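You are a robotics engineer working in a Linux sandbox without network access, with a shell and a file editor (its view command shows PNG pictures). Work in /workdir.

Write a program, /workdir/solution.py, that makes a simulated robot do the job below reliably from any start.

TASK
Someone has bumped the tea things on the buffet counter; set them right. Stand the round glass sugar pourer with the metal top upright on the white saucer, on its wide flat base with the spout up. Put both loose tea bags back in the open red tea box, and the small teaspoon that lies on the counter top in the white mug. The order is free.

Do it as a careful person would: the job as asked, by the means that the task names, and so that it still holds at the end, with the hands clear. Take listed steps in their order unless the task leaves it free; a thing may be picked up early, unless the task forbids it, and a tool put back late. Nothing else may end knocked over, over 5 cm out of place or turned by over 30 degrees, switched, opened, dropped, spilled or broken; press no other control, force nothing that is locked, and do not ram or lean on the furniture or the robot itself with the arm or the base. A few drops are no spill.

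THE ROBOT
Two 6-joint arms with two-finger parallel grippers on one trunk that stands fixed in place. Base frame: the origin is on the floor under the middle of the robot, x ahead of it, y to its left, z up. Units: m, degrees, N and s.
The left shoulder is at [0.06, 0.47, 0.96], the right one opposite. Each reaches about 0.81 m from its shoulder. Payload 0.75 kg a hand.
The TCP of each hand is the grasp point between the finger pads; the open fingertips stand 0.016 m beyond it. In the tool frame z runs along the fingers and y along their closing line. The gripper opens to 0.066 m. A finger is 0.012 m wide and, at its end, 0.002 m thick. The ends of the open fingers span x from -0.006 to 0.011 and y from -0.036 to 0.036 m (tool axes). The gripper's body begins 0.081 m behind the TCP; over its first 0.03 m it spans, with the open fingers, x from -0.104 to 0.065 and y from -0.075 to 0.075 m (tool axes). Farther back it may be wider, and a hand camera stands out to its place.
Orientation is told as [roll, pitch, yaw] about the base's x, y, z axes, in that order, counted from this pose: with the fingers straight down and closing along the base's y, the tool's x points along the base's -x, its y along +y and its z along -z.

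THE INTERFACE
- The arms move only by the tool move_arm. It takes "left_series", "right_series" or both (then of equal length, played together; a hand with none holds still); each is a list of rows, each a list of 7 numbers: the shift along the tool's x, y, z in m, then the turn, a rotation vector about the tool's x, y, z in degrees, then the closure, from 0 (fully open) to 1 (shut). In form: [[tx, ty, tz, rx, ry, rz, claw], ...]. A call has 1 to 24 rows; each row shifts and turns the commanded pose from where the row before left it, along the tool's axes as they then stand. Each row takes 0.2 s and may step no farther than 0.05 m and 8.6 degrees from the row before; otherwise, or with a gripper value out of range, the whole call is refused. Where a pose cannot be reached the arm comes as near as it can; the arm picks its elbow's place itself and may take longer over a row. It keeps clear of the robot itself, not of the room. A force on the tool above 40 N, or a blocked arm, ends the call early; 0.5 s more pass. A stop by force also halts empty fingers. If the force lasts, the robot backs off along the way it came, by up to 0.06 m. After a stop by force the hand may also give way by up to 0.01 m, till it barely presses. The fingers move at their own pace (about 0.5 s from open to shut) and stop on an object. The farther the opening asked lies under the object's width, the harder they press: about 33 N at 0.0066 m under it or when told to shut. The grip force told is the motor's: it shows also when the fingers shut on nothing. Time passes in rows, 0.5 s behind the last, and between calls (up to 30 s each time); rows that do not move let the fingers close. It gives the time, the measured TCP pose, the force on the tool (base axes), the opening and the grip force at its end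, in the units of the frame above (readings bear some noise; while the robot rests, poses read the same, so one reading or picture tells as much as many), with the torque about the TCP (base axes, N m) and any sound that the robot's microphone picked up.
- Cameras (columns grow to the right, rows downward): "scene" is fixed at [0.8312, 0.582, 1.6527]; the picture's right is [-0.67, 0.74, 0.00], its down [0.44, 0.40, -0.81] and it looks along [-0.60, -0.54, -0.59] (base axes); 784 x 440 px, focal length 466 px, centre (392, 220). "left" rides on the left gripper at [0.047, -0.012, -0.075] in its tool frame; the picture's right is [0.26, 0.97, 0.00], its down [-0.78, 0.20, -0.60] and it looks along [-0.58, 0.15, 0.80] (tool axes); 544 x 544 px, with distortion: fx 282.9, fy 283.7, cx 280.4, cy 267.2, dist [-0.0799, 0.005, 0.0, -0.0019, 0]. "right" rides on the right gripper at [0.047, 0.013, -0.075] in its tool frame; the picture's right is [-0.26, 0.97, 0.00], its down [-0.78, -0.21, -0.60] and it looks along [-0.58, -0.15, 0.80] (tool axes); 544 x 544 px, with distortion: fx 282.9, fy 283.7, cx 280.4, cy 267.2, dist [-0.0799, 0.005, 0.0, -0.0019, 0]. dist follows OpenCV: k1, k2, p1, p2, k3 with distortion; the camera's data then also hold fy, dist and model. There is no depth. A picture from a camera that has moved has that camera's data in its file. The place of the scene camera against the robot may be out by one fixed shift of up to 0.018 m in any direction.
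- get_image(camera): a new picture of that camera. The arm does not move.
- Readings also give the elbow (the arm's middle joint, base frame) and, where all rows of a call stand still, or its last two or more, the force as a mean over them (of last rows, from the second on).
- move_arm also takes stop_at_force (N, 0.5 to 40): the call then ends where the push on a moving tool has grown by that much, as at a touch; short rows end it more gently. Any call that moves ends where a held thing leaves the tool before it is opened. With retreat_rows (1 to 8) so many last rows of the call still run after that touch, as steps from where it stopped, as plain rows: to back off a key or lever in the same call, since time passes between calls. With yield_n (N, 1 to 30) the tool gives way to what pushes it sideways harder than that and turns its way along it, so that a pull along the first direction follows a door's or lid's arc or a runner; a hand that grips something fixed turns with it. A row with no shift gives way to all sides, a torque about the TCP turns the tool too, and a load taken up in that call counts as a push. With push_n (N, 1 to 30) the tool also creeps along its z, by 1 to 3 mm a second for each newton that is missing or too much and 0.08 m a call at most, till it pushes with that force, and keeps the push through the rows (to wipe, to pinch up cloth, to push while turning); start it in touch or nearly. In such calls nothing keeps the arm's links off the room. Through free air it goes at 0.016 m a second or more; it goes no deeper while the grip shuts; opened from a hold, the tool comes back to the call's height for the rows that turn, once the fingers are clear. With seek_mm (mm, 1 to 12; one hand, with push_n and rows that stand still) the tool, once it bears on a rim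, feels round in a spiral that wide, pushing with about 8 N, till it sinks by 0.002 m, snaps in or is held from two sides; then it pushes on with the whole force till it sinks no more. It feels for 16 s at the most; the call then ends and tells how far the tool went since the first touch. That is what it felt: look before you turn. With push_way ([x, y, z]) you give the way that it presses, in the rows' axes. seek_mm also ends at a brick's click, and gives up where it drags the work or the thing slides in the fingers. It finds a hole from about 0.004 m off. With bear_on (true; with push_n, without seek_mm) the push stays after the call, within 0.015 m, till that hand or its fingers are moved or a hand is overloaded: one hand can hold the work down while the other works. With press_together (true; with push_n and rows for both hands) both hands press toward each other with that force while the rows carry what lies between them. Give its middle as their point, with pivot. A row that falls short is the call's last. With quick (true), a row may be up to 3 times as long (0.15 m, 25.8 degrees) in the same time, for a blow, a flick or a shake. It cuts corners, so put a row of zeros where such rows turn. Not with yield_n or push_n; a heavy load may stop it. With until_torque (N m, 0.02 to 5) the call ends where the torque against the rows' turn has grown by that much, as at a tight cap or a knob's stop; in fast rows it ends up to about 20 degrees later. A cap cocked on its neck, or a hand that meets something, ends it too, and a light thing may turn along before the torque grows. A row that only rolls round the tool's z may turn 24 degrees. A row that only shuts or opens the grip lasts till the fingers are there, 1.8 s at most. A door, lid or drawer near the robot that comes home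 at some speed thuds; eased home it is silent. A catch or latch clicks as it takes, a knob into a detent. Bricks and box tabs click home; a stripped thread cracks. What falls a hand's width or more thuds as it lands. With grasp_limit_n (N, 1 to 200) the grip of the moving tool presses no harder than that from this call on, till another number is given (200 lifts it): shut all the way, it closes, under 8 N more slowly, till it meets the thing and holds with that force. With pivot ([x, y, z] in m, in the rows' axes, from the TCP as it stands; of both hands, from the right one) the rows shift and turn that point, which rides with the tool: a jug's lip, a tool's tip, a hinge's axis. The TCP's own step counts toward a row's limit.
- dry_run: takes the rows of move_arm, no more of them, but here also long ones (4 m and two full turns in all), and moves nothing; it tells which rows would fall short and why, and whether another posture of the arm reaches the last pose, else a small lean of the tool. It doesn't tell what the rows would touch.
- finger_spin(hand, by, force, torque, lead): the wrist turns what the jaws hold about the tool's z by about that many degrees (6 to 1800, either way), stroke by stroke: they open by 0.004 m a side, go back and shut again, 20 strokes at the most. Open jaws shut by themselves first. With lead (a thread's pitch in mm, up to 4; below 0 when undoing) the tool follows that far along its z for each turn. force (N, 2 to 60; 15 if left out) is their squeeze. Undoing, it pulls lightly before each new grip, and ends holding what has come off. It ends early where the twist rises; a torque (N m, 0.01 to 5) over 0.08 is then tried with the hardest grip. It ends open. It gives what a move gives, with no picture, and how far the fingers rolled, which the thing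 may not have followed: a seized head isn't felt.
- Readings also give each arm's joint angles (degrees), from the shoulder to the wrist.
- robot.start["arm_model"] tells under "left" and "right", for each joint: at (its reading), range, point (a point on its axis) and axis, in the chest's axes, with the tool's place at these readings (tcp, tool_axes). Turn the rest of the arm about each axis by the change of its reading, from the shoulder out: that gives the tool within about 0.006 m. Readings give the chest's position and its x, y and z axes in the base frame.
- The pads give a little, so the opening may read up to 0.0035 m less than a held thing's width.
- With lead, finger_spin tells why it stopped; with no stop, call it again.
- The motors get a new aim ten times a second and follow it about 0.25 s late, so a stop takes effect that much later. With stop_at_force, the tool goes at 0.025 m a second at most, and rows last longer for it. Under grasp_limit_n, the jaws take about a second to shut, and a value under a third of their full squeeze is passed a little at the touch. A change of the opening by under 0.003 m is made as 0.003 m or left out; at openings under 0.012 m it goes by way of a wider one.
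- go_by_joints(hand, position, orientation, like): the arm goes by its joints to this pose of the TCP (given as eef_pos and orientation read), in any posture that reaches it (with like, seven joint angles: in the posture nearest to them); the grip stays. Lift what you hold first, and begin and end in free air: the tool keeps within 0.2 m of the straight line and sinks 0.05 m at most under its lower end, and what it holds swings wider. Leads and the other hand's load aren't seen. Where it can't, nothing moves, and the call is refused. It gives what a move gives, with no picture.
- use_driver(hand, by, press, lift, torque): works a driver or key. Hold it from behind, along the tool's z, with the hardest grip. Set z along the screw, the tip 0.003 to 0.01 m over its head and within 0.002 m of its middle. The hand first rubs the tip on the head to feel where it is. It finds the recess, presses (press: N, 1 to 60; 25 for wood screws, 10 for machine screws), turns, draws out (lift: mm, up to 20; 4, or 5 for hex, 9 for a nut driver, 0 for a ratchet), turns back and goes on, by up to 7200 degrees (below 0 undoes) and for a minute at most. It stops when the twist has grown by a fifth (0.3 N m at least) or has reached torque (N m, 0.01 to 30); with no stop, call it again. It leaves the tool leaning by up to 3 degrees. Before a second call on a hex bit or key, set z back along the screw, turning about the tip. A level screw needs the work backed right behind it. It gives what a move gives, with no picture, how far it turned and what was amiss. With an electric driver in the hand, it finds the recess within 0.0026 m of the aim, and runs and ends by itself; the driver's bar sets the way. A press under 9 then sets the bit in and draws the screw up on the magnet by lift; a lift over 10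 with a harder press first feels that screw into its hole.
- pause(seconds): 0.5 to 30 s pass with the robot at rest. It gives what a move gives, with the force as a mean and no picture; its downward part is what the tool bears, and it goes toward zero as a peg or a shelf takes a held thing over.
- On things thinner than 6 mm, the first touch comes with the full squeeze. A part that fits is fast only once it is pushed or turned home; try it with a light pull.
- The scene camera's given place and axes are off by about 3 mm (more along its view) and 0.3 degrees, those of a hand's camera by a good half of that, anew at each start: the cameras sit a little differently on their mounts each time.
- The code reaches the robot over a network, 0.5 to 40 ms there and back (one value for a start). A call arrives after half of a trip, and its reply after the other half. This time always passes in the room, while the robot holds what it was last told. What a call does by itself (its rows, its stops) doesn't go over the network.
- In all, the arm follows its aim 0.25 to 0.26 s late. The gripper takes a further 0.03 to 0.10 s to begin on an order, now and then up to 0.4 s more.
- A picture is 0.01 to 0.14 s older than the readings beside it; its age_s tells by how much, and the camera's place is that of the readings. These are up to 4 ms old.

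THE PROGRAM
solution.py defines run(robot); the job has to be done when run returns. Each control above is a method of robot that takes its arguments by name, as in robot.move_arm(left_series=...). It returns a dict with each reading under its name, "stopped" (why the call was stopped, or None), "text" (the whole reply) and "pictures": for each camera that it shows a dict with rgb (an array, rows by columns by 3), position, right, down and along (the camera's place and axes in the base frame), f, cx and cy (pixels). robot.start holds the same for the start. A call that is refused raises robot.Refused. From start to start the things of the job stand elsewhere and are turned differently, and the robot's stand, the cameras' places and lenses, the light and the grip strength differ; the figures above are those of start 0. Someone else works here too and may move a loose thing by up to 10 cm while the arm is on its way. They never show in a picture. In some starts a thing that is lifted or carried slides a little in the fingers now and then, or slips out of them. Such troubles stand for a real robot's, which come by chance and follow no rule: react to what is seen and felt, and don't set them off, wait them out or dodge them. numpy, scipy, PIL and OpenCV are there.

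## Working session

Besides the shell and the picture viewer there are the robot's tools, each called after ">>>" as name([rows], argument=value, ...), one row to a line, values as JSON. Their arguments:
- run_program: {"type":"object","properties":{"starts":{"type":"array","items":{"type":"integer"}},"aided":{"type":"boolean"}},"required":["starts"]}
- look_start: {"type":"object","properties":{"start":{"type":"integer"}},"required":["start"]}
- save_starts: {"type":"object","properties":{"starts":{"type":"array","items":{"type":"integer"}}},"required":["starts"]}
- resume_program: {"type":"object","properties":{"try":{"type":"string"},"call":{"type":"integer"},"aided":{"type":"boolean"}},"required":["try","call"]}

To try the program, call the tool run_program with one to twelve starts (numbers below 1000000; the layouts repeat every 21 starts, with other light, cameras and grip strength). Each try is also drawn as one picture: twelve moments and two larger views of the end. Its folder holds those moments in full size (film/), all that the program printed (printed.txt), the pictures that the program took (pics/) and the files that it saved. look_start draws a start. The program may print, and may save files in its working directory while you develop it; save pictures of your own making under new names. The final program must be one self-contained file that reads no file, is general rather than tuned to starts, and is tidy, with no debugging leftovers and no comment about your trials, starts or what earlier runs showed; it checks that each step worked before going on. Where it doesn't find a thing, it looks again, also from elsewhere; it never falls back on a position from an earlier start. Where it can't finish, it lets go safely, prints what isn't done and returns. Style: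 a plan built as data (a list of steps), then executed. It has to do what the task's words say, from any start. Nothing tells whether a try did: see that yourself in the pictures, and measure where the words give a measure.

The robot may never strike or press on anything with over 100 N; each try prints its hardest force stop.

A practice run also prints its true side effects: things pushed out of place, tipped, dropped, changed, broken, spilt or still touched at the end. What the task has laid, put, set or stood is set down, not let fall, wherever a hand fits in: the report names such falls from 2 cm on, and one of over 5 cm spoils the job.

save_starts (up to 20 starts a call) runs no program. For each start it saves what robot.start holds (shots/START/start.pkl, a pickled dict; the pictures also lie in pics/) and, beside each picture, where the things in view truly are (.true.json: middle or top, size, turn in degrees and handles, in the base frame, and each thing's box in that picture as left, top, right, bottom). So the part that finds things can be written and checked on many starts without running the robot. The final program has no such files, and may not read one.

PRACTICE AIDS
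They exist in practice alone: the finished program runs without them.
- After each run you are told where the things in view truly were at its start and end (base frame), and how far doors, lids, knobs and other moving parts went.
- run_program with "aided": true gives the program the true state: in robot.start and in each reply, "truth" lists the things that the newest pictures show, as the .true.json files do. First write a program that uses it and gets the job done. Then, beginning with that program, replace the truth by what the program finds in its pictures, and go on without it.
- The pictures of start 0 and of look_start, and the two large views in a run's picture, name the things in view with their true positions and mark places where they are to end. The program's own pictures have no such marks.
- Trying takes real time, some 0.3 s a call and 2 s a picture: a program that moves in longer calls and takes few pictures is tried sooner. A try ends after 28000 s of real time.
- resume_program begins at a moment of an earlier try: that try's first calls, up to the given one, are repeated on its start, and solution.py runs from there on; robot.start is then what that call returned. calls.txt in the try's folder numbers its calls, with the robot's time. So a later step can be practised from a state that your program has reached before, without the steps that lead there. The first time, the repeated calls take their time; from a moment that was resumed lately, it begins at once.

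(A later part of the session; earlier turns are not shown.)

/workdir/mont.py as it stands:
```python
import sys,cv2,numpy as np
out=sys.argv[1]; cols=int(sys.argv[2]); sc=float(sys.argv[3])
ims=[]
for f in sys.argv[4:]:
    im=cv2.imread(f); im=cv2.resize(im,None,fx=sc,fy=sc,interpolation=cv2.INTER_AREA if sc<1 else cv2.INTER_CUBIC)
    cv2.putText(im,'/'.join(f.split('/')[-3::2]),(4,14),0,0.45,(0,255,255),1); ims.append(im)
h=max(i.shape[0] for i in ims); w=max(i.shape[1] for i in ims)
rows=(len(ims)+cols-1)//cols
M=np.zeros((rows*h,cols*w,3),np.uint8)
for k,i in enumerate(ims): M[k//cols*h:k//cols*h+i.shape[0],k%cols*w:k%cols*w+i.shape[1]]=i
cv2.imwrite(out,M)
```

View /workdir/pics/m1.png

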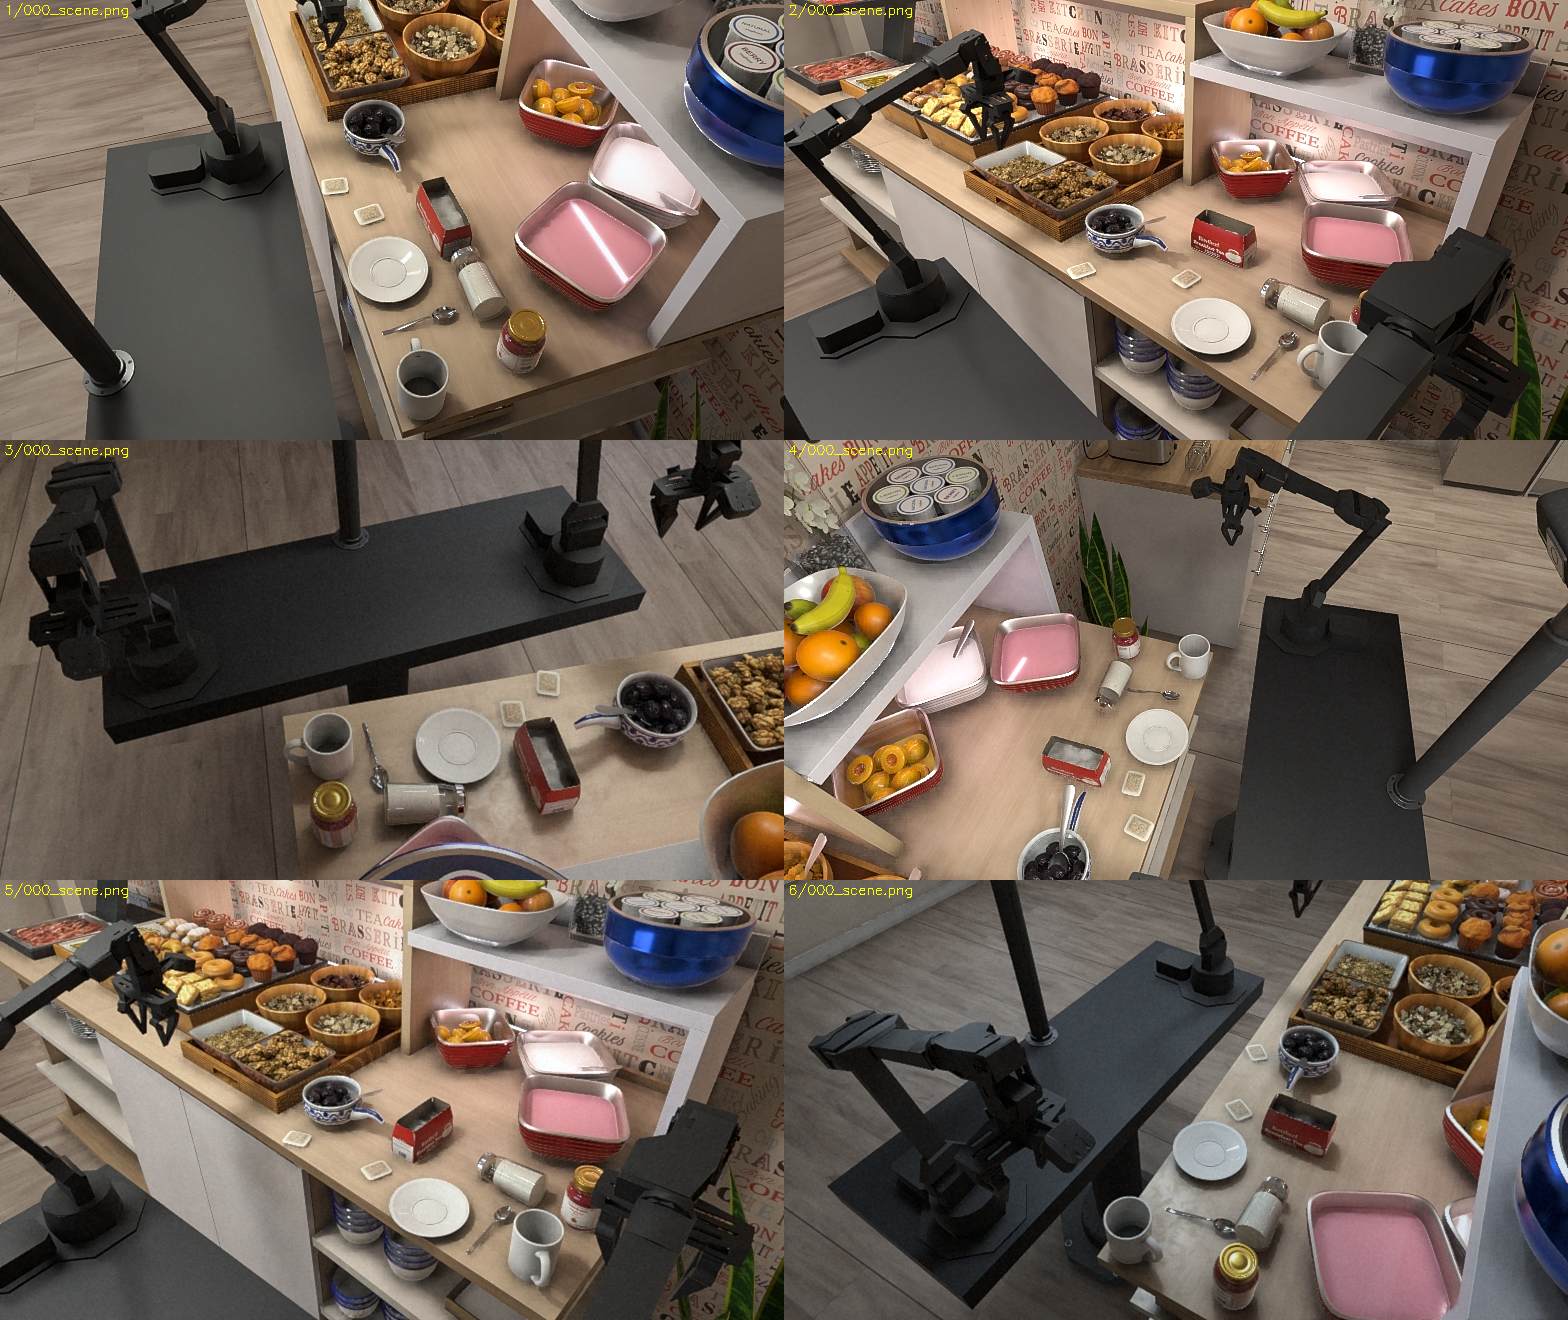

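View /workdir/pics/m2.png

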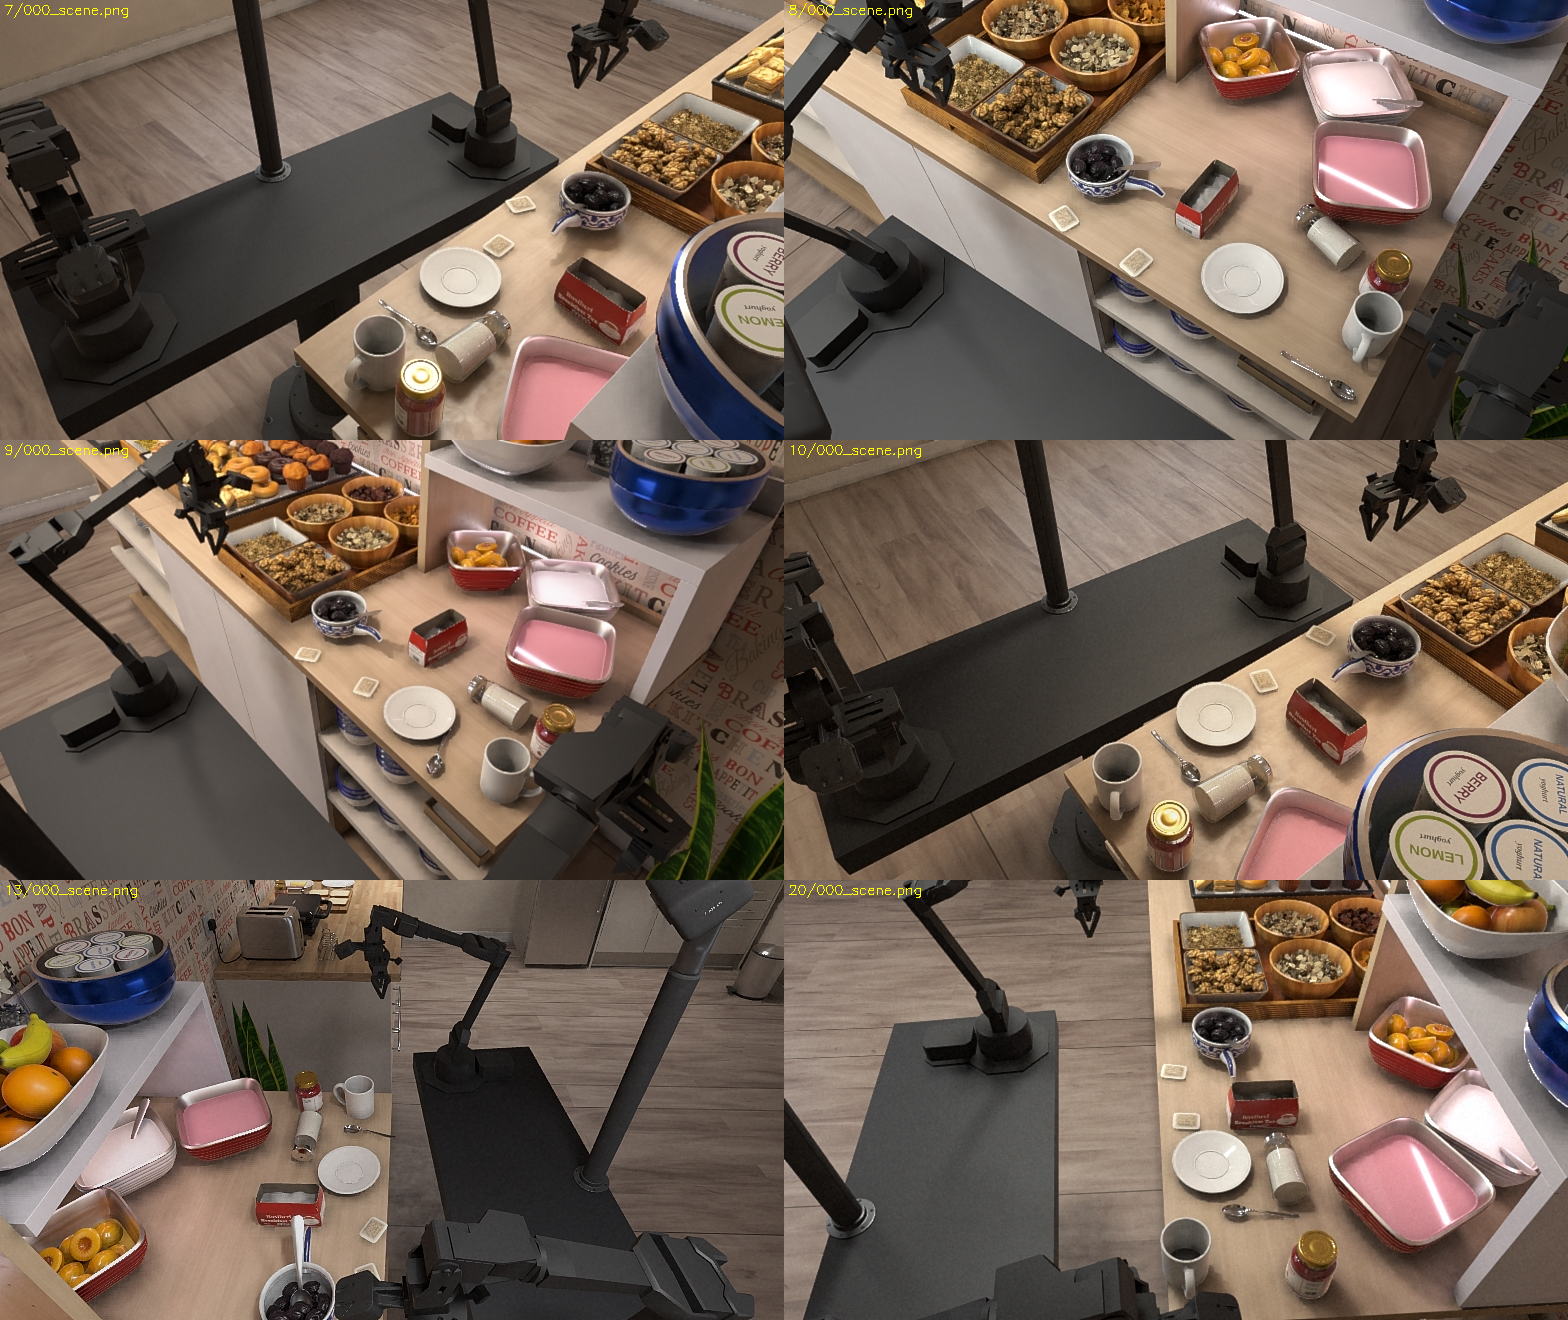

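```bash
cd /workdir; which gcc g++ cc clang; python3 -c "import torch" ; python3 -c "import numba"; python3 -c "import matplotlib"; python3 --version
cat > solution.py <<'E'
import numpy as np, pickle, time
from scipy.spatial.transform import Rotation as Rot
R0=np.diag([-1.,1,-1])
def pose(r,h):
    return np.array(r[h+'_eef_pos']), Rot.from_euler('xyz',r[h+'_orientation'],degrees=True).as_matrix()@R0
def ori(yaw,pitch=0,roll=0): return Rot.from_euler('xyz',[roll,pitch,yaw],degrees=True).as_matrix()@R0
LOG=[]
def run(robot):
    st=robot.start
    T={t['name']:t for t in st['truth']} if isinstance(st['truth'],list) else None
    print(type(st['truth']), str(st['truth'])[:600])
    cmd={h:pose(st,h) for h in('left','right')}
    def go(h,p,R,claw=0,pic=True):
        p0,Ra=cmd[h]; p=np.array(p,float)
        rv=Rot.from_matrix(Ra.T@R).as_rotvec()
        n=int(max(1,np.ceil(np.linalg.norm(p-p0)/0.04),np.ceil(np.degrees(np.linalg.norm(rv))/8)))
        rows=[]
        for i in range(n):
            Ri=Ra@Rot.from_rotvec(rv*i/n).as_matrix()
            rows.append([*map(float,Ri.T@(p-p0)/n),*map(float,np.degrees(rv)/n),claw])
        t=time.time()
        r=robot.move_arm(**{h+'_series':rows})
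        cmd[h]=(p,R)
        q,Q=pose(r,h)
        print(h,'err mm',np.round((q-p)*1000,1),'rot',np.round(np.degrees(Rot.from_matrix(Q@R.T).as_rotvec()),1),r['stopped'],list(r['pictures']),r[h+'_contact_force'],r[h+'_joint angles'],round(time.time()-t,1))
        LOG.append(r)
        if pic and h not in r['pictures']:
            r=robot.get_image(camera=h); LOG.append(r)
        return r
    c=np.array(T['sugar pourer']['centre']) if T else np.array([0.464,-0.062,0.931])
    r=go('right',[0.3,-0.3,1.15],ori(30))
    print(r['text']); print(r.keys())
    go('right',c+[0,-0.03,0.2],ori(45))
    go('right',c+[0,0,0.12],ori(45))
    go('right',c+[0,0,0.12],ori(0))
    go('right',c+[0,0,0.07],ori(0))
    go('right',c+[0,0.02,0.07],ori(80))
    go('right',c+[-0.1,-0.05,0.12],ori(80))
    go('right',c+[-0.12,-0.05,0.06],ori(80))
    go('right',c+[-0.12,-0.14,0.15],ori(45))
    go('right',[0.3,-0.45,1.15],ori(0))
    go('left',[0.33,0.3,1.1],ori(-30))
    go('left',[0.31,0.3,1.0],ori(-30))
    go('left',[0.31,0.3,0.95],ori(-30))
    go('left',[0.35,0.2,1.1],ori(-40))
    go('left',[0.55,0.19,1.08],ori(-30))
    go('left',[0.55,0.19,1.02],ori(-30))
    r=robot.get_image(camera='scene'); print(r.keys()); print(r['text'])
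    print(robot.dry_run(left_series=[[0.1,0,0,0,0,0,0],[-1,0,0,0,0,0,0]]))
    pickle.dump(LOG,open('log.pkl','wb'))
E
```

```text
Python 3.13.15which: no gcc in (/usr/local/sbin:/usr/local/bin:/usr/sbin:/usr/bin:/sbin:/bin)
which: no g++ in (/usr/local/sbin:/usr/local/bin:/usr/sbin:/usr/bin:/sbin:/bin)
which: no cc in (/usr/local/sbin:/usr/local/bin:/usr/sbin:/usr/bin:/sbin:/bin)
which: no clang in (/usr/local/sbin:/usr/local/bin:/usr/sbin:/usr/bin:/sbin:/bin)
Traceback (most recent call last):
  File "<string>", line 1, in <module>
    import torch
ModuleNotFoundError: No module named 'torch'
Traceback (most recent call last):
  File "<string>", line 1, in <module>
    import numba
ModuleNotFoundError: No module named 'numba'
Traceback (most recent call last):
  File "<string>", line 1, in <module>
    import matplotlib
ModuleNotFoundError: No module named 'matplotlib'
```

>>> run_program(starts=[0], aided=true)

```text
start 0: the program ran to its end; ended at 24 s after 34 calls; force stops 0; side effects: none; picture: runs/003_start0/film.png
truly, at the start (base frame, m): sugar pourer middle [0.464, -0.062, 0.931], turned 169.0 degrees; saucer middle [0.36, 0.022, 0.91], turned -93.0 degrees; tea bag middle [0.324, 0.167, 0.905], turned 35.0 degrees; tea box middle [0.577, 0.189, 0.939], turned 104.0 degrees; tea bag middle [0.311, 0.308, 0.905], turned -61.0 degrees; teaspoon middle [0.337, -0.109, 0.907], turned -177.0 degrees; mug middle [0.338, -0.206, 0.947], turned -179.0 degrees; walnut half middle [0.422, 0.511, 0.975], turned -88.0 degrees; walnut half middle [0.413, 0.514, 0.962], turned -170.0 degrees; prune middle [0.407, 0.404, 0.957], turned -153.0 degrees; walnut half middle [0.411, 0.563, 0.965], turned -108.0 degrees; walnut half middle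 [0.41, 0.582, 0.974], turned -179.0 degrees; walnut half middle [0.416, 0.524, 0.949], turned 116.0 degrees; prune middle [0.39, 0.382, 0.948], turned -114.0 degrees; walnut half middle [0.437, 0.555, 0.969], turned 123.0 degrees; walnut half middle [0.435, 0.536, 0.96], turned -51.0 degrees
truly, at the end (base frame, m): sugar pourer middle [0.464, -0.062, 0.931], turned 169.0 degrees; saucer middle [0.36, 0.022, 0.91], turned -93.0 degrees; tea bag middle [0.324, 0.167, 0.905], turned 35.0 degrees; tea box middle [0.577, 0.189, 0.939], turned 104.0 degrees; tea bag middle [0.311, 0.308, 0.905], turned -61.0 degrees; teaspoon middle [0.337, -0.109, 0.907], turned -177.0 degrees; mug middle [0.338, -0.206, 0.947], turned -175.0 degrees; prune spoon middle [0.441, 0.316, 0.962], turned -86.0 degrees; prune middle [0.461, 0.339, 0.93], turned 25.0 degrees; prune middle [0.422, 0.335, 0.929], turned 6.0 degrees; prune middle [0.45, 0.348, 0.918], turned 48.0 degrees; handled bowl middle [0.436, 0.33, 0.937], turned -92.0 degrees; prune middle [0.475, 0.361, 0.927], turned 51.0 degrees; prune middle [0.42, 0.351, 0.919], turned -23.0 degrees; prune middle [0.484, 0.389, 0.942], turned 96.0 degrees; prune middle [0.434, 0.381, 0.941], turned 173.0 degrees
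e reaches the last pose from here)', 'left hand would fall short': 'row 2 (row 2: the arm is stretched; short by 0.865 m and 0.0 degrees; no clear posture reaches the last pose from here)', 'truth': [{'name': 'sugar pourer', 'centre': [0.464, -0.062, 0.931], 'size': [0.068, 0.068, 0.135], 'yaw': 169.0, 'tilt': 93, 'foot_top_z': [0.88, 0.981]}, {'name': 'saucer', 'centre': [0.36, 0.022, 0.91], 'size': [0.15, 0.148, 0.02], 'yaw': -93.0, 'tilt': 0, 'foot_top_z': [0.9, 0.92]}, {'name': 'tea bag', 'centre': [0.324, 0.167, 0.905], 'size': [0.044, 0.056, 0.01], 'yaw': 35.0, 'tilt': 0, 'foot_top_z': [0.9, 0.91]}, {'name': 'tea box', 'centre': [0.577, 0.189, 0.939], 'size': [0.14, 0.066, 0.078], 'yaw': 104.0, 'tilt': 0, 'foot_top_z': [0.9, 0.978]}, {'name': 'tea bag', 'centre': [0.311, 0.308, 0.905], 'size': [0.044, 0.056, 0.01], 'yaw': -61.0, 'tilt': 0, 'foot_top_z': [0.9, 0.91]}, {'name': 'teaspoon', 'centre': [0.337, -0.109, 0.907], 'size': [0.14, 0.029, 0.014], 'yaw': -177.0, 'tilt': 0, 'foot_top_z': [0.9, 0.914], 'handles': [[0.356, -0.108, 0.907]]}, {'name': 'mug', 'centre': [0.338, -0.206, 0.947], 'size': [0.116, 0.078, 0.095], 'yaw': -175.0, 'tilt': 0, 'foot_top_z': [0.9, 0.995], 'handles': [[0.284, -0.21, 0.955]]}, {'name': 'prune spoon', 'centre': [0.441, 0.316, 0.962], 'size': [0.194, 0.042, 0.02], 'yaw': -86.0, 'tilt': 34, 'foot_top_z': [0.899, 1.025]}, {'name': 'prune', 'centre': [0.461, 0.339, 0.93], 'size': [0.036, 0.027, 0.018], 'yaw': 25.0, 'tilt': 26, 'foot_top_z': [0.912, 0.947]}, {'name': 'prune', 'centre': [0.422, 0.335, 0.929], 'size': [0.036, 0.026, 0.018], 'yaw': 6.0, 'tilt': 25, 'foot_top_z': [0.913, 0.944]}, {'name': 'prune', 'centre': [0.45, 0.348, 0.918], 'size': [0.036, 0.026, 0.018], 'yaw': 48.0, 'tilt': 11, 'foot_top_z': [0.905, 0.931]}, {'name': 'handled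 bowl', 'centre': [0.436, 0.33, 0.937], 'size': [0.22, 0.131, 0.075], 'yaw': -92.0, 'tilt': 0, 'foot_top_z': [0.9, 0.975]}, {'name': 'prune', 'centre': [0.475, 0.361, 0.927], 'size': [0.036, 0.026, 0.018], 'yaw': 51.0, 'tilt': 38, 'foot_top_z': [0.906, 0.947]}, {'name': 'prune', 'centre': [0.42, 0.351, 0.919], 'size': [0.036, 0.027, 0.018], 'yaw': -23.0, 'tilt': 14, 'foot_top_z': [0.905, 0.933]}, {'name': 'prune', 'centre': [0.484, 0.389, 0.942], 'size': [0.036, 0.027, 0.018], 'yaw': 96.0, 'tilt': 21, 'foot_top_z': [0.928, 0.955]}, {'name': 'prune', 'centre': [0.434, 0.381, 0.941], 'size': [0.036, 0.027, 0.018], 'yaw': 173.0, 'tilt': 2, 'foot_top_z': [0.932, 0.951]}], 'pictures': {}}
```

```bash
cd /workdir/runs/003_start0; ls . pics film; cut -c1-400 printed.txt; cat calls.txt | cut -c1-200 | head
```

```text
.:
calls.txt
film
film.png
log.pkl
pics
printed.txt
solution.py

film:
00_0s.png
01_6s.png
02_6s.png
03_12s.png
04_12s.png
05_18s.png
06_18s.png
07_24s.png
08_24s.png
09_24s.png
10_24s.png
11_24s.png

pics:
000_left.json
000_left.png
000_right.json
000_right.png
000_scene.json
000_scene.png
002_right.json
002_right.png
004_right.json
004_right.png
006_right.json
006_right.png
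009_right.json
009_right.png
011_right.json
011_right.png
013_right.json
013_right.png
015_right.json
015_right.png
018_right.json
018_right.png
020_right.json
020_right.png
022_right.json
022_right.png
024_left.json
024_left.png
027_left.json
027_left.png
029_left.json
029_left.png
031_left.json
031_left.png
033_left.json
033_left.png
036_left.json
036_left.png
037_scene.json
037_scene.png
<class 'list'> [{'name': 'sugar pourer', 'centre': [0.464, -0.062, 0.931], 'size': [0.068, 0.068, 0.135], 'yaw': 169.0, 'tilt': 93, 'foot_top_z': [0.88, 0.981]}, {'name': 'saucer', 'centre': [0.36, 0.022, 0.91], 'size': [0.15, 0.148, 0.02], 'yaw': -93.0, 'tilt': 0, 'foot_top_z': [0.9, 0.92]}, {'name': 'tea bag', 'centre': [0.324, 0.167, 0.905], 'size': [0.044, 0.056, 0.01], 'yaw': 35.0, 'tilt': 0,
right err mm [-2.1  0.5 -0.5] rot [-0.5 -0.1 -0.2] None [] [-6.9, -6.3, -6.5] [36.0, -10.2, 0.0, 84.1, -0.5, 106.5, 6.0] 3.6
taken
dict_keys(['stopped', 'text', 'taken', 'truth', 'pictures'])
right err mm [-42.9 -59.4   4.9] rot [ 1.3 -1.9 -5.1] None [] [-19.7, -17.9, -27.7] [41.6, 36.3, 0.0, 19.5, -0.5, 122.0, 1.4] 3.2
right err mm [-42.5 -61.6  -7.5] rot [-1.7  0.9 -4.8] None [] [21.4, 21.0, 10.3] [44.0, 33.2, 0.0, 44.4, -0.5, 104.3, 3.7] 2.3
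right err mm [-45.3 -62.7 -11.9] rot [-2.2  1.3 -4.5] None [] [6.4, 5.8, -0.7] [44.1, 32.6, 0.0, 46.2, -0.5, 103.6, 48.4] 3.7
right err mm [-45.4 -62.3 -13. ] rot [-2.1  1.2 -4.6] None [] [21.1, 19.2, 4.8] [44.2, 31.1, 0.0, 58.5, -0.5, 92.6, 48.7] 2.0
right err mm [-46.3 -65.9   3. ] rot [-0.6 -0.1 -5.3] None [] [-17.9, -19.7, -8.6] [45.5, 32.5, 0.0, 53.1, -0.5, 94.8, -29.2] 5.7
right err mm [-46.3 -52.6  -6. ] rot [-1.3  0.4 -4.7] None [] [12.7, 13.6, 3.9] [50.1, 8.7, 0.0, 81.9, -0.5, 90.8, -25.2] 3.0
right err mm [-47.5 -53.6  -3.1] rot [-1.6  0.2 -4.9] None [] [12.5, 12.7, 4.5] [52.5, 7.3, 0.0, 94.7, -0.7, 79.5, -22.5] 2.5
right err mm [-58.8 -50.4  -8.7] rot [-1.7  0.9 -4. ] None [] [0.4, 1.3, -7.6] [44.3, -7.5, 0.0, 96.2, -0.5, 93.2, 3.2] 3.9
right err mm [-76.7 -47.8  -1.2] rot [ 0.2  1.  -4. ] None [] [1.8, 0.3, -8.2] [-9.8, -32.8, 0.0, 102.5, 0.1, 111.3, -5.8] 4.2
left err mm [-2.7  4.1 -2.5] rot [0.5 0.2 0.6] None [] [-9.1, 6.1, -6.6] [32.0, -7.9, 0.0, 91.7, -0.3, 96.6, 2.6] 3.2
left err mm [ 1.8 -0.1 -3.6] rot [ 0.9  0.6 -0. ] None [] [11.2, -7.1, 3.0] [34.3, -8.3, 0.0, 111.7, -0.4, 77.7, 4.3] 3.6
left err mm [0.5 0.1 4.1] rot [ 0.1 -0.6 -0.1] None [] [1.1, 0.0, 6.4] [34.4, -7.0, 0.0, 118.7, -0.4, 67.8, 4.5] 2.4
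left err mm [-1.6  2.6 -2.7] rot [ 0.4 -0.1  0.5] None [] [-10.1, 9.1, -9.6] [43.1, 7.5, 0.0, 73.5, -0.4, 99.3, 3.4] 3.6
left err mm [-63.9  -0.9   0.6] rot [ 0.6  0.4 -3.2] None [] [-13.7, 7.3, -6.5] [33.5, 43.8, 0.0, 17.3, -0.3, 119.7, 0.1] 4.7
left err mm [-60.1  -2.7 -12.8] rot [ 1.4  1.6 -3.3] None [] [24.7, -16.7, 6.1] [33.5, 36.0, 0.0, 46.5, -0.3, 99.6, 0.1] 2.6
dict_keys(['stopped', 'text', 'taken', 'truth', 'pictures'])
taken
{'stopped': None, 'text': 'left hand would fall short: row 2 (row 2: the arm is stretched; short by 0.865 m and 0.0 degrees; no clear posture reaches the last pose from here)', 'left hand would fall short': 'row 2 (row 2: the arm is stretched; short by 0.865 m and 0.0 degrees; no clear posture reaches the last pose from here)', 'truth': [{'name': 'sugar pourer', 'centre': [0.464, -0.062, 0.931], '
1 1.8 s move_arm
2 1.8 s get_image
3 3.4 s move_arm
4 3.4 s get_image
5 4.5 s move_arm
6 4.5 s get_image
7 6.4 s move_arm
8 6.4 s get_image
9 7.4 s move_arm
10 7.4 s get_image
```

View /workdir/runs/003_start0/film.png

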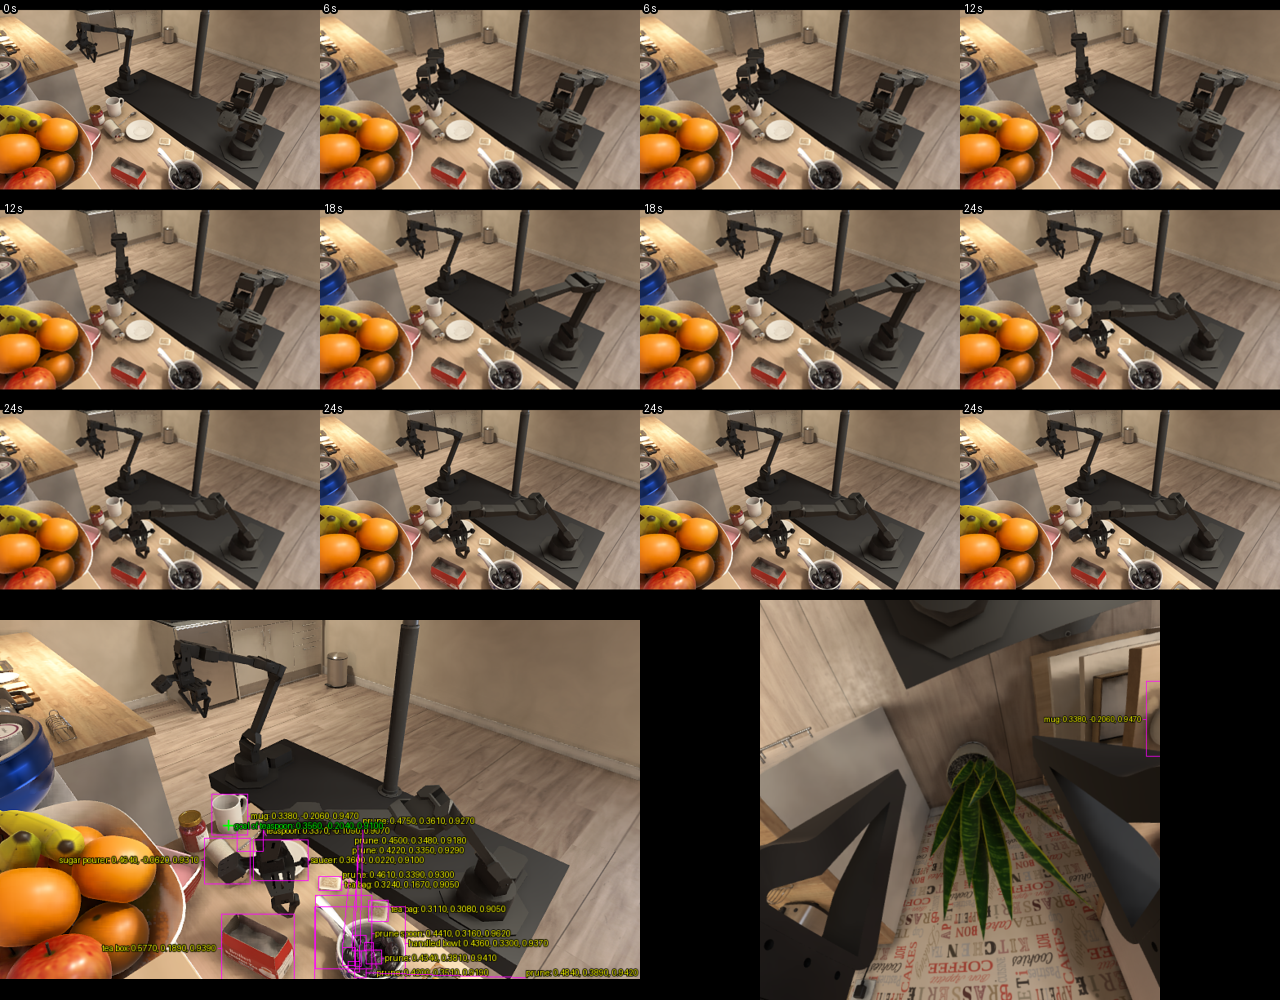

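```bash
cd /workdir; python3 mont.py pics/m1.png 3 1 runs/003_start0/pics/{004,009,011,013,015,018}_right.png;  python3 mont.py pics/m2.png 3 1 runs/003_start0/pics/{024,027,029,031,033,036}_left.png
```

```text
(no output)
```

View /workdir/pics/m1.png

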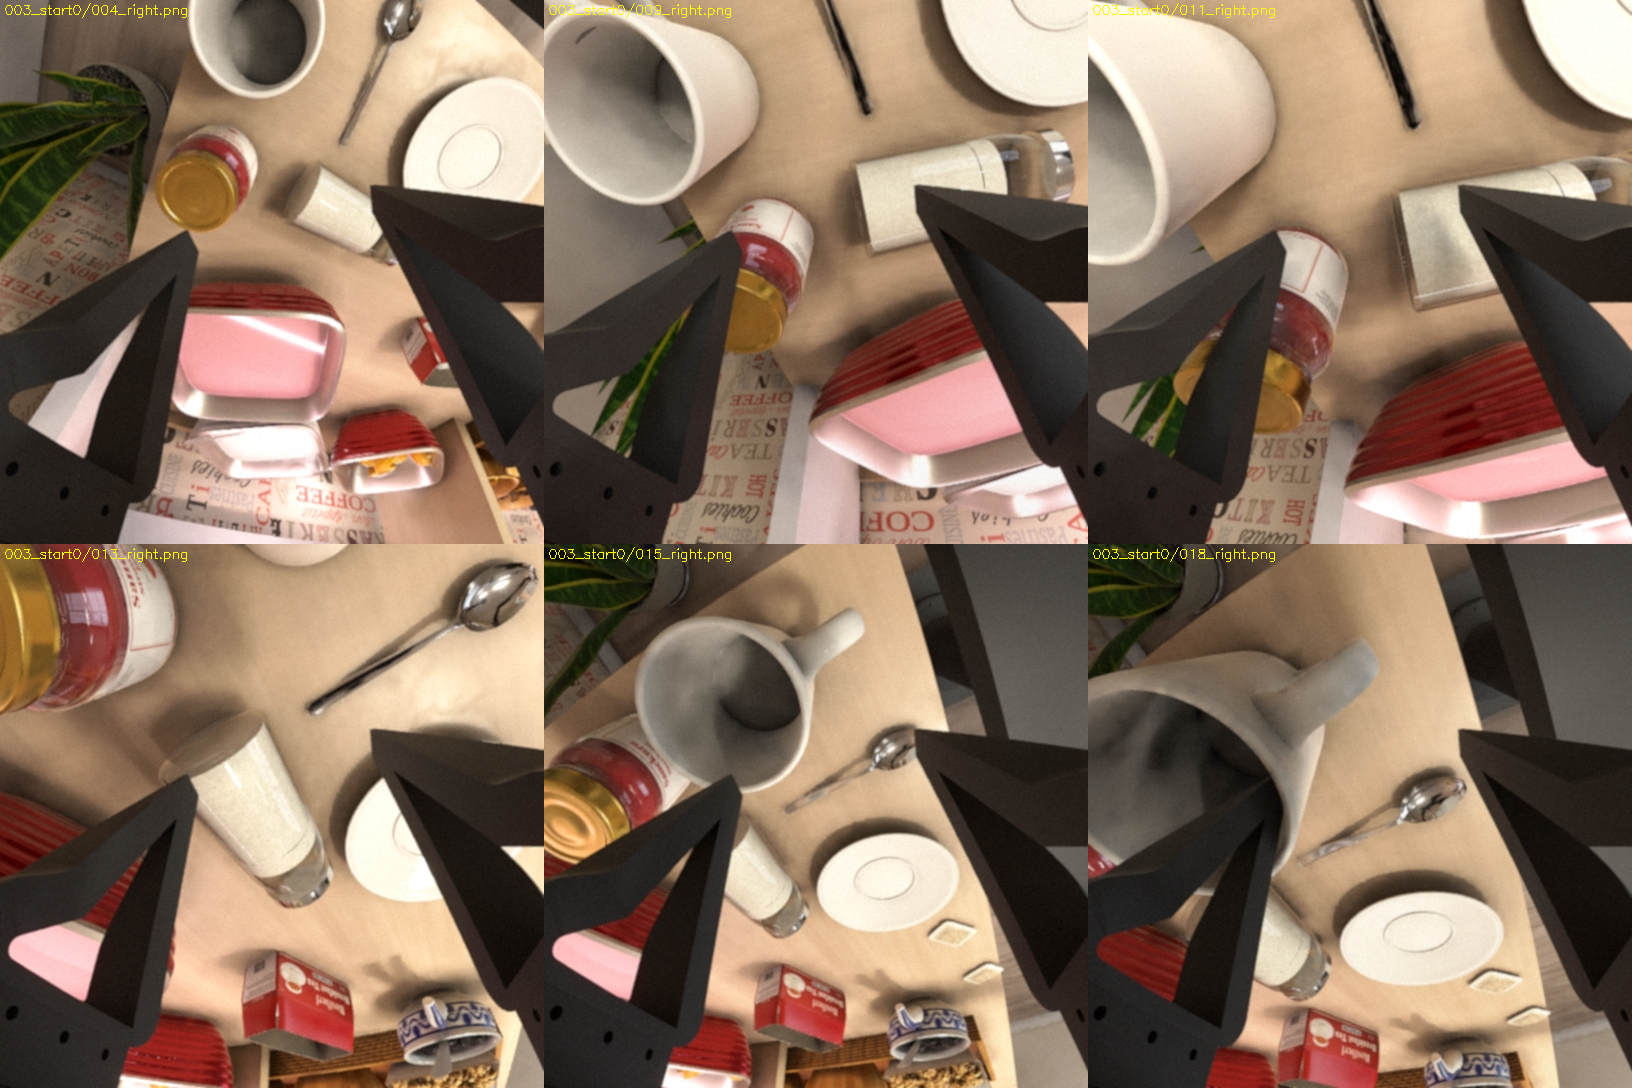

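View /workdir/pics/m2.png

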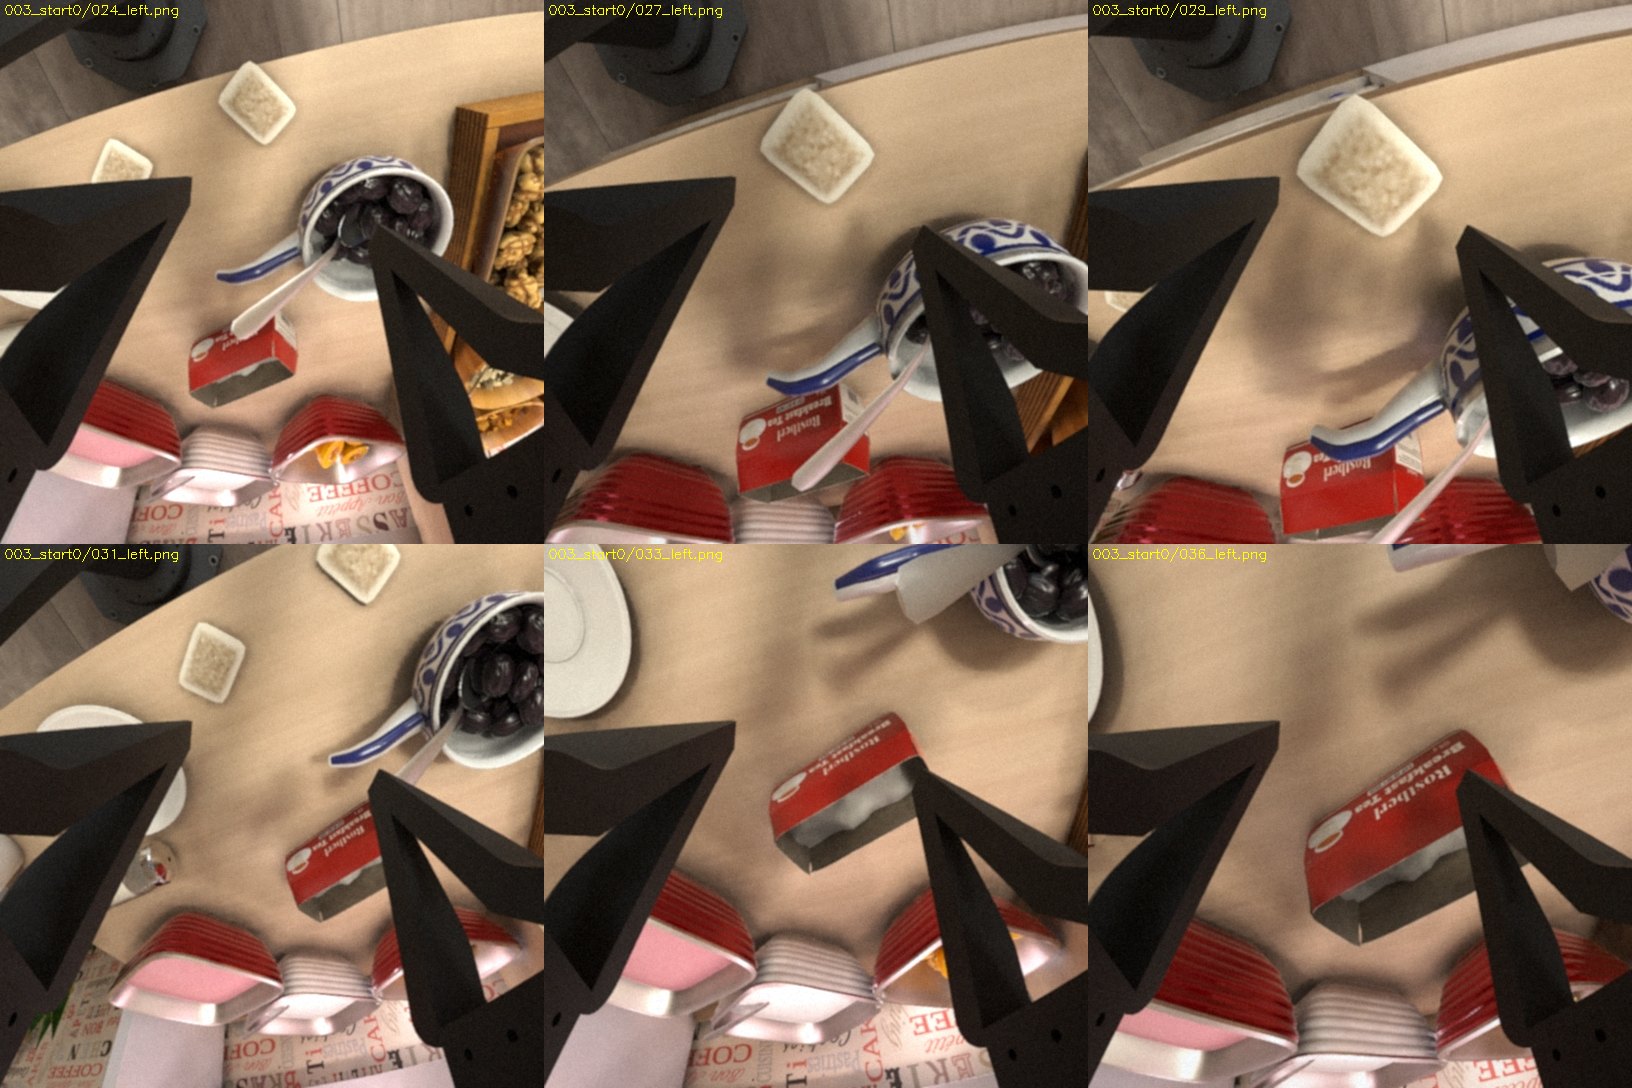

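```bash
cd /workdir; cat > dev.py <<'E'
import numpy as np, json, cv2, pickle, glob
from scipy.spatial.transform import Rotation as Rot
from scipy.optimize import least_squares
np.set_printoptions(precision=4,suppress=True,linewidth=160)
def Rx(a): return Rot.from_euler('x',a,degrees=True).as_matrix()
def Ry(a): return Rot.from_euler('y',a,degrees=True).as_matrix()
def Rz(a): return Rot.from_euler('z',a,degrees=True).as_matrix()
def loadpic(f):
    c=json.load(open(f.replace('.png','.json'))); c['rgb']=cv2.imread(f)[:,:,::-1].copy(); return c
def camR(c):
    R=np.array([c['right'],c['down'],c['along']],float).T
    u,s,v=np.linalg.svd(R); return u@v
def proj(c,P,R=None,p=None):
    R=camR(c) if R is None else R; p=np.array(c['position']) if p is None else p
    X=(np.asarray(P)-p)@R; x=X[...,0]/X[...,2]; y=X[...,1]/X[...,2]
    if 'dist' in c:
        k1,k2,p1,p2,k3=c['dist']; r2=x*x+y*y; d=1+k1*r2+k2*r2*r2+k3*r2**3
        x,y=x*d+2*p1*x*y+p2*(r2+2*x*x), y*d+p1*(r2+2*y*y)+2*p2*x*y
    return np.stack([c['f']*x+c['cx'],c.get('fy',c['f'])*y+c['cy']],-1)
def corners(t):
    s=np.array(t['size'])/2
    return np.array([[a,b,d] for a in(-1,1) for b in(-1,1) for d in(-1,1)])*s@Rz(t['yaw']).T+t['centre']
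E
cat > a1.py <<'E'
from dev import *
L=pickle.load(open('runs/003_start0/log.pkl','rb'))
for r in L:
    for h,c in r['pictures'].items():
        T=[t for t in r['truth'] if 'box' in t and t['tilt']==0]
        print(h,c['position'],c['age_s'],[k for k in r if k not in('truth','pictures')][:5])
        for t in T:
            uv=proj(c,corners(t)); print('   ',t['name'],t['box'],np.r_[uv.min(0),uv.max(0)].round())
print([t for t in L[1]['truth']])
for s in range(0,10):
  for h in ('scene','left','right'):
    c=loadpic(f'shots/{s}/pics/000_{h}.png'); T=[t for t in json.load(open(f'shots/{s}/pics/000_{h}.true.json'))['things'] if 'box' in t and t['tilt']==0]
    for t in T[:3]:
        uv=proj(c,corners(t)); print(s,h,'   ',t['name'],t['box'],(np.array(t['box'])-np.r_[uv.min(0),uv.max(0)]).round())
E
python3 a1.py | cut -c1-300 | head -120
```

```text
right [ 0.2511 -0.3125  1.2242] 0.029 ['stopped', 'text', 'taken']
right [ 0.3752 -0.1744  1.2081] 0.038 ['stopped', 'text', 'taken']
right [ 0.3793 -0.143   1.1194] 0.034 ['stopped', 'text', 'taken']
right [ 0.3741 -0.107   1.1142] 0.03 ['stopped', 'text', 'taken']
right [ 0.3739 -0.1066  1.0633] 0.026 ['stopped', 'text', 'taken']
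right [ 0.3942 -0.1494  1.0793] 0.032 ['stopped', 'text', 'taken']
right [ 0.2951 -0.2058  1.1209] 0.028 ['stopped', 'text', 'taken']
right [ 0.2735 -0.2063  1.0639] 0.024 ['stopped', 'text', 'taken']
right [ 0.2433 -0.2727  1.1487] 0.03 ['stopped', 'text', 'taken']
right [ 0.1781 -0.4835  1.2245] 0.026 ['stopped', 'text', 'taken']
left [0.2805 0.3155 1.1739] 0.035 ['stopped', 'text', 'taken']
left [0.2653 0.312  1.073 ] 0.032 ['stopped', 'text', 'taken']
left [0.2625 0.313  1.0296] 0.038 ['stopped', 'text', 'taken']
left [0.3039 0.2222 1.1735] 0.034 ['stopped', 'text', 'taken']
left [0.4407 0.2039 1.1573] 0.033 ['stopped', 'text', 'taken']
left [0.4457 0.2011 1.0848] 0.026 ['stopped', 'text', 'taken']
[{'name': 'sugar pourer', 'centre': [0.464, -0.062, 0.931], 'size': [0.068, 0.068, 0.135], 'yaw': 169.0, 'tilt': 93, 'foot_top_z': [0.88, 0.981]}, {'name': 'saucer', 'centre': [0.36, 0.022, 0.91], 'size': [0.15, 0.148, 0.02], 'yaw': -93.0, 'tilt': 0, 'foot_top_z': [0.9, 0.92]}, {'name': 'tea bag', '
0 scene     saucer [308, 269, 377, 319] [  9.   6. -18. -20.]
0 scene     tea bag [390, 314, 418, 331] [-4.  0. -5. -5.]
0 scene     tea box [271, 360, 360, 440] [ -1.   2.  -7. -12.]
0 left     tea bag [-23, 71, 3, 118] [ 14.  27. -28.   8.]
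0 left     tea box [-30, 284, 68, 340] [  6.  36. -38.  19.]
0 left     tea bag [67, 61, 136, 133] [-23.   7. -22.   7.]
0 right     mug [489, 33, 584, 185] [  5.  -2. -64.  -4.]
1 scene     saucer [348, 236, 428, 303] [  1.  12. -20. -11.]
1 scene     tea bag [354, 204, 385, 225] [-6.  7. -9.  1.]
1 scene     tea box [416, 177, 472, 258] [ -6.   7. -11.   2.]
1 left     tea bag [-5, 42, 55, 113] [ 4. -3.  4.  7.]
1 left     tea box [-28, 153, 41, 189] [ 92.   0. -12. -54.]
1 left     tea bag [85, -2, 140, 79] [4. 6. 5. 7.]
1 right     mug [489, 7, 578, 120] [   2.  -27. -113.  -20.]
2 scene     saucer [387, 298, 467, 354] [ 10.   9. -11. -15.]
2 scene     tea bag [388, 269, 418, 288] [ 0.  3. -3. -2.]
2 scene     tea box [407, 209, 473, 269] [ 0.  2. -3.  0.]
2 left     tea box [-30, 290, 34, 330] [ 52.  29. -20.  -1.]
2 left     tea bag [38, 70, 87, 141] [-12. -10. -13.  -8.]
2 right     saucer [551, 117, 584, 182] [  3.  50. -90. -50.]
2 right     teaspoon [507, 136, 519, 177] [  3.  -5. -24. -71.]
2 right     mug [477, 255, 502, 274] [ 73.  73. -49. -39.]
3 scene     saucer [416, 268, 502, 343] [ 11.   2.  -4. -14.]
3 scene     tea bag [500, 261, 526, 287] [ 6. -1.  2. -4.]
3 scene     tea box [513, 277, 581, 374] [ 7.  0. -2. -6.]
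3 left     tea bag [-28, 147, 9, 192] [-1. 12. -5. -1.]
3 left     tea box [-30, 280, 53, 326] [34. 82.  8.  4.]
3 left     tea bag [28, 114, 76, 177] [ -4.   3. -14.   1.]
3 right     teaspoon [575, 125, 581, 150] [ 33.  18. -21. -72.]
3 right     mug [482, 133, 584, 187] [ 30.   1. -43. -55.]
4 scene     saucer [342, 269, 405, 325] [12.  7. -3. -8.]
4 scene     tea bag [338, 331, 361, 356] [5. 5. 2. 1.]
4 scene     tea box [258, 295, 327, 348] [7. 6. 1. 1.]
4 left     tea bag [-28, 133, 7, 177] [  8.  -4. -14.  -6.]
4 left     tea box [-30, 269, 29, 318] [ 40.  72. -12.  -3.]
4 left     tea bag [28, 105, 73, 168] [-11.  -7. -13.  -8.]
4 right     mug [500, 50, 583, 167] [ 28.  -2. -56. -46.]
5 scene     saucer [389, 298, 469, 357] [ 12.  13. -20. -17.]
5 scene     tea bag [361, 280, 392, 300] [-2.  5. -5. -0.]
5 scene     tea box [392, 217, 453, 284] [-1.  5. -6.  1.]
5 left     tea bag [32, 162, 88, 196] [-25. -16. -28. -21.]
5 right     saucer [536, 142, 585, 211] [ 16.  35. -86. -21.]
5 right     teaspoon [502, 170, 516, 200] [ 19.  20. -21. -56.]
6 scene     saucer [389, 241, 463, 300] [ 14.   6. -16. -26.]
6 scene     tea bag [441, 219, 469, 241] [ 0. -2. -3. -7.]
6 scene     tea box [477, 213, 553, 280] [ 0. -1. -8. -7.]
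6 left     tea bag [-11, 28, 57, 101] [ -5. -41.  -3. -37.]
6 right     saucer [554, 141, 585, 201] [ 55.  61. -69. -16.]
6 right     teaspoon [478, 176, 488, 189] [ 40.  12.   9. -75.]
6 right     mug [369, 145, 468, 264] [ 30.   3.  17. -16.]
7 scene     saucer [420, 247, 501, 307] [ 10.  11. -25. -21.]
7 scene     tea bag [483, 234, 515, 257] [-4.  3. -8. -3.]
7 scene     tea box [554, 256, 648, 346] [ -5.   3. -14.  -3.]
7 left     saucer [-27, 50, 36, 174] [126.   3.  24. -21.]
7 left     tea bag [42, 87, 96, 136] [44. -9. 34. -5.]
7 left     tea box [44, 276, 78, 299] [ 44.  44. -26. -47.]
7 right     mug [520, 134, 584, 193] [ 35. -12. -60. -81.]
8 scene     saucer [417, 243, 500, 314] [ 20.   8.  -6. -24.]
8 scene     tea bag [335, 248, 369, 277] [ 8. -1.  4. -8.]
8 scene     tea box [391, 159, 455, 240] [ 7. -1.  2. -6.]
8 left     tea bag [52, 64, 113, 133] [ 12. -12.   9. -10.]
8 right     saucer [534, 100, 584, 187] [ 15.  27. -75. -38.]
8 right     teaspoon [372, 81, 504, 131] [ 4. -2. -1. -3.]
8 right     mug [375, 155, 436, 273] [ 14.  18. -39. -11.]
9 scene     saucer [383, 246, 456, 299] [ 11.   9. -17. -20.]
9 scene     tea bag [353, 237, 379, 257] [-1.  2. -4. -4.]
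9 scene     tea box [408, 168, 468, 228] [-1.  0. -5. -3.]
9 left     tea bag [-28, 159, -9, 186] [38. 33. -2.  6.]
9 left     tea box [-30, 276, 29, 362] [48. 38.  2. 15.]
9 left     tea bag [75, 153, 125, 177] [10. 24. -5. -7.]
9 right     mug [462, 134, 585, 201] [ 62. -20.  33. -85.]
```

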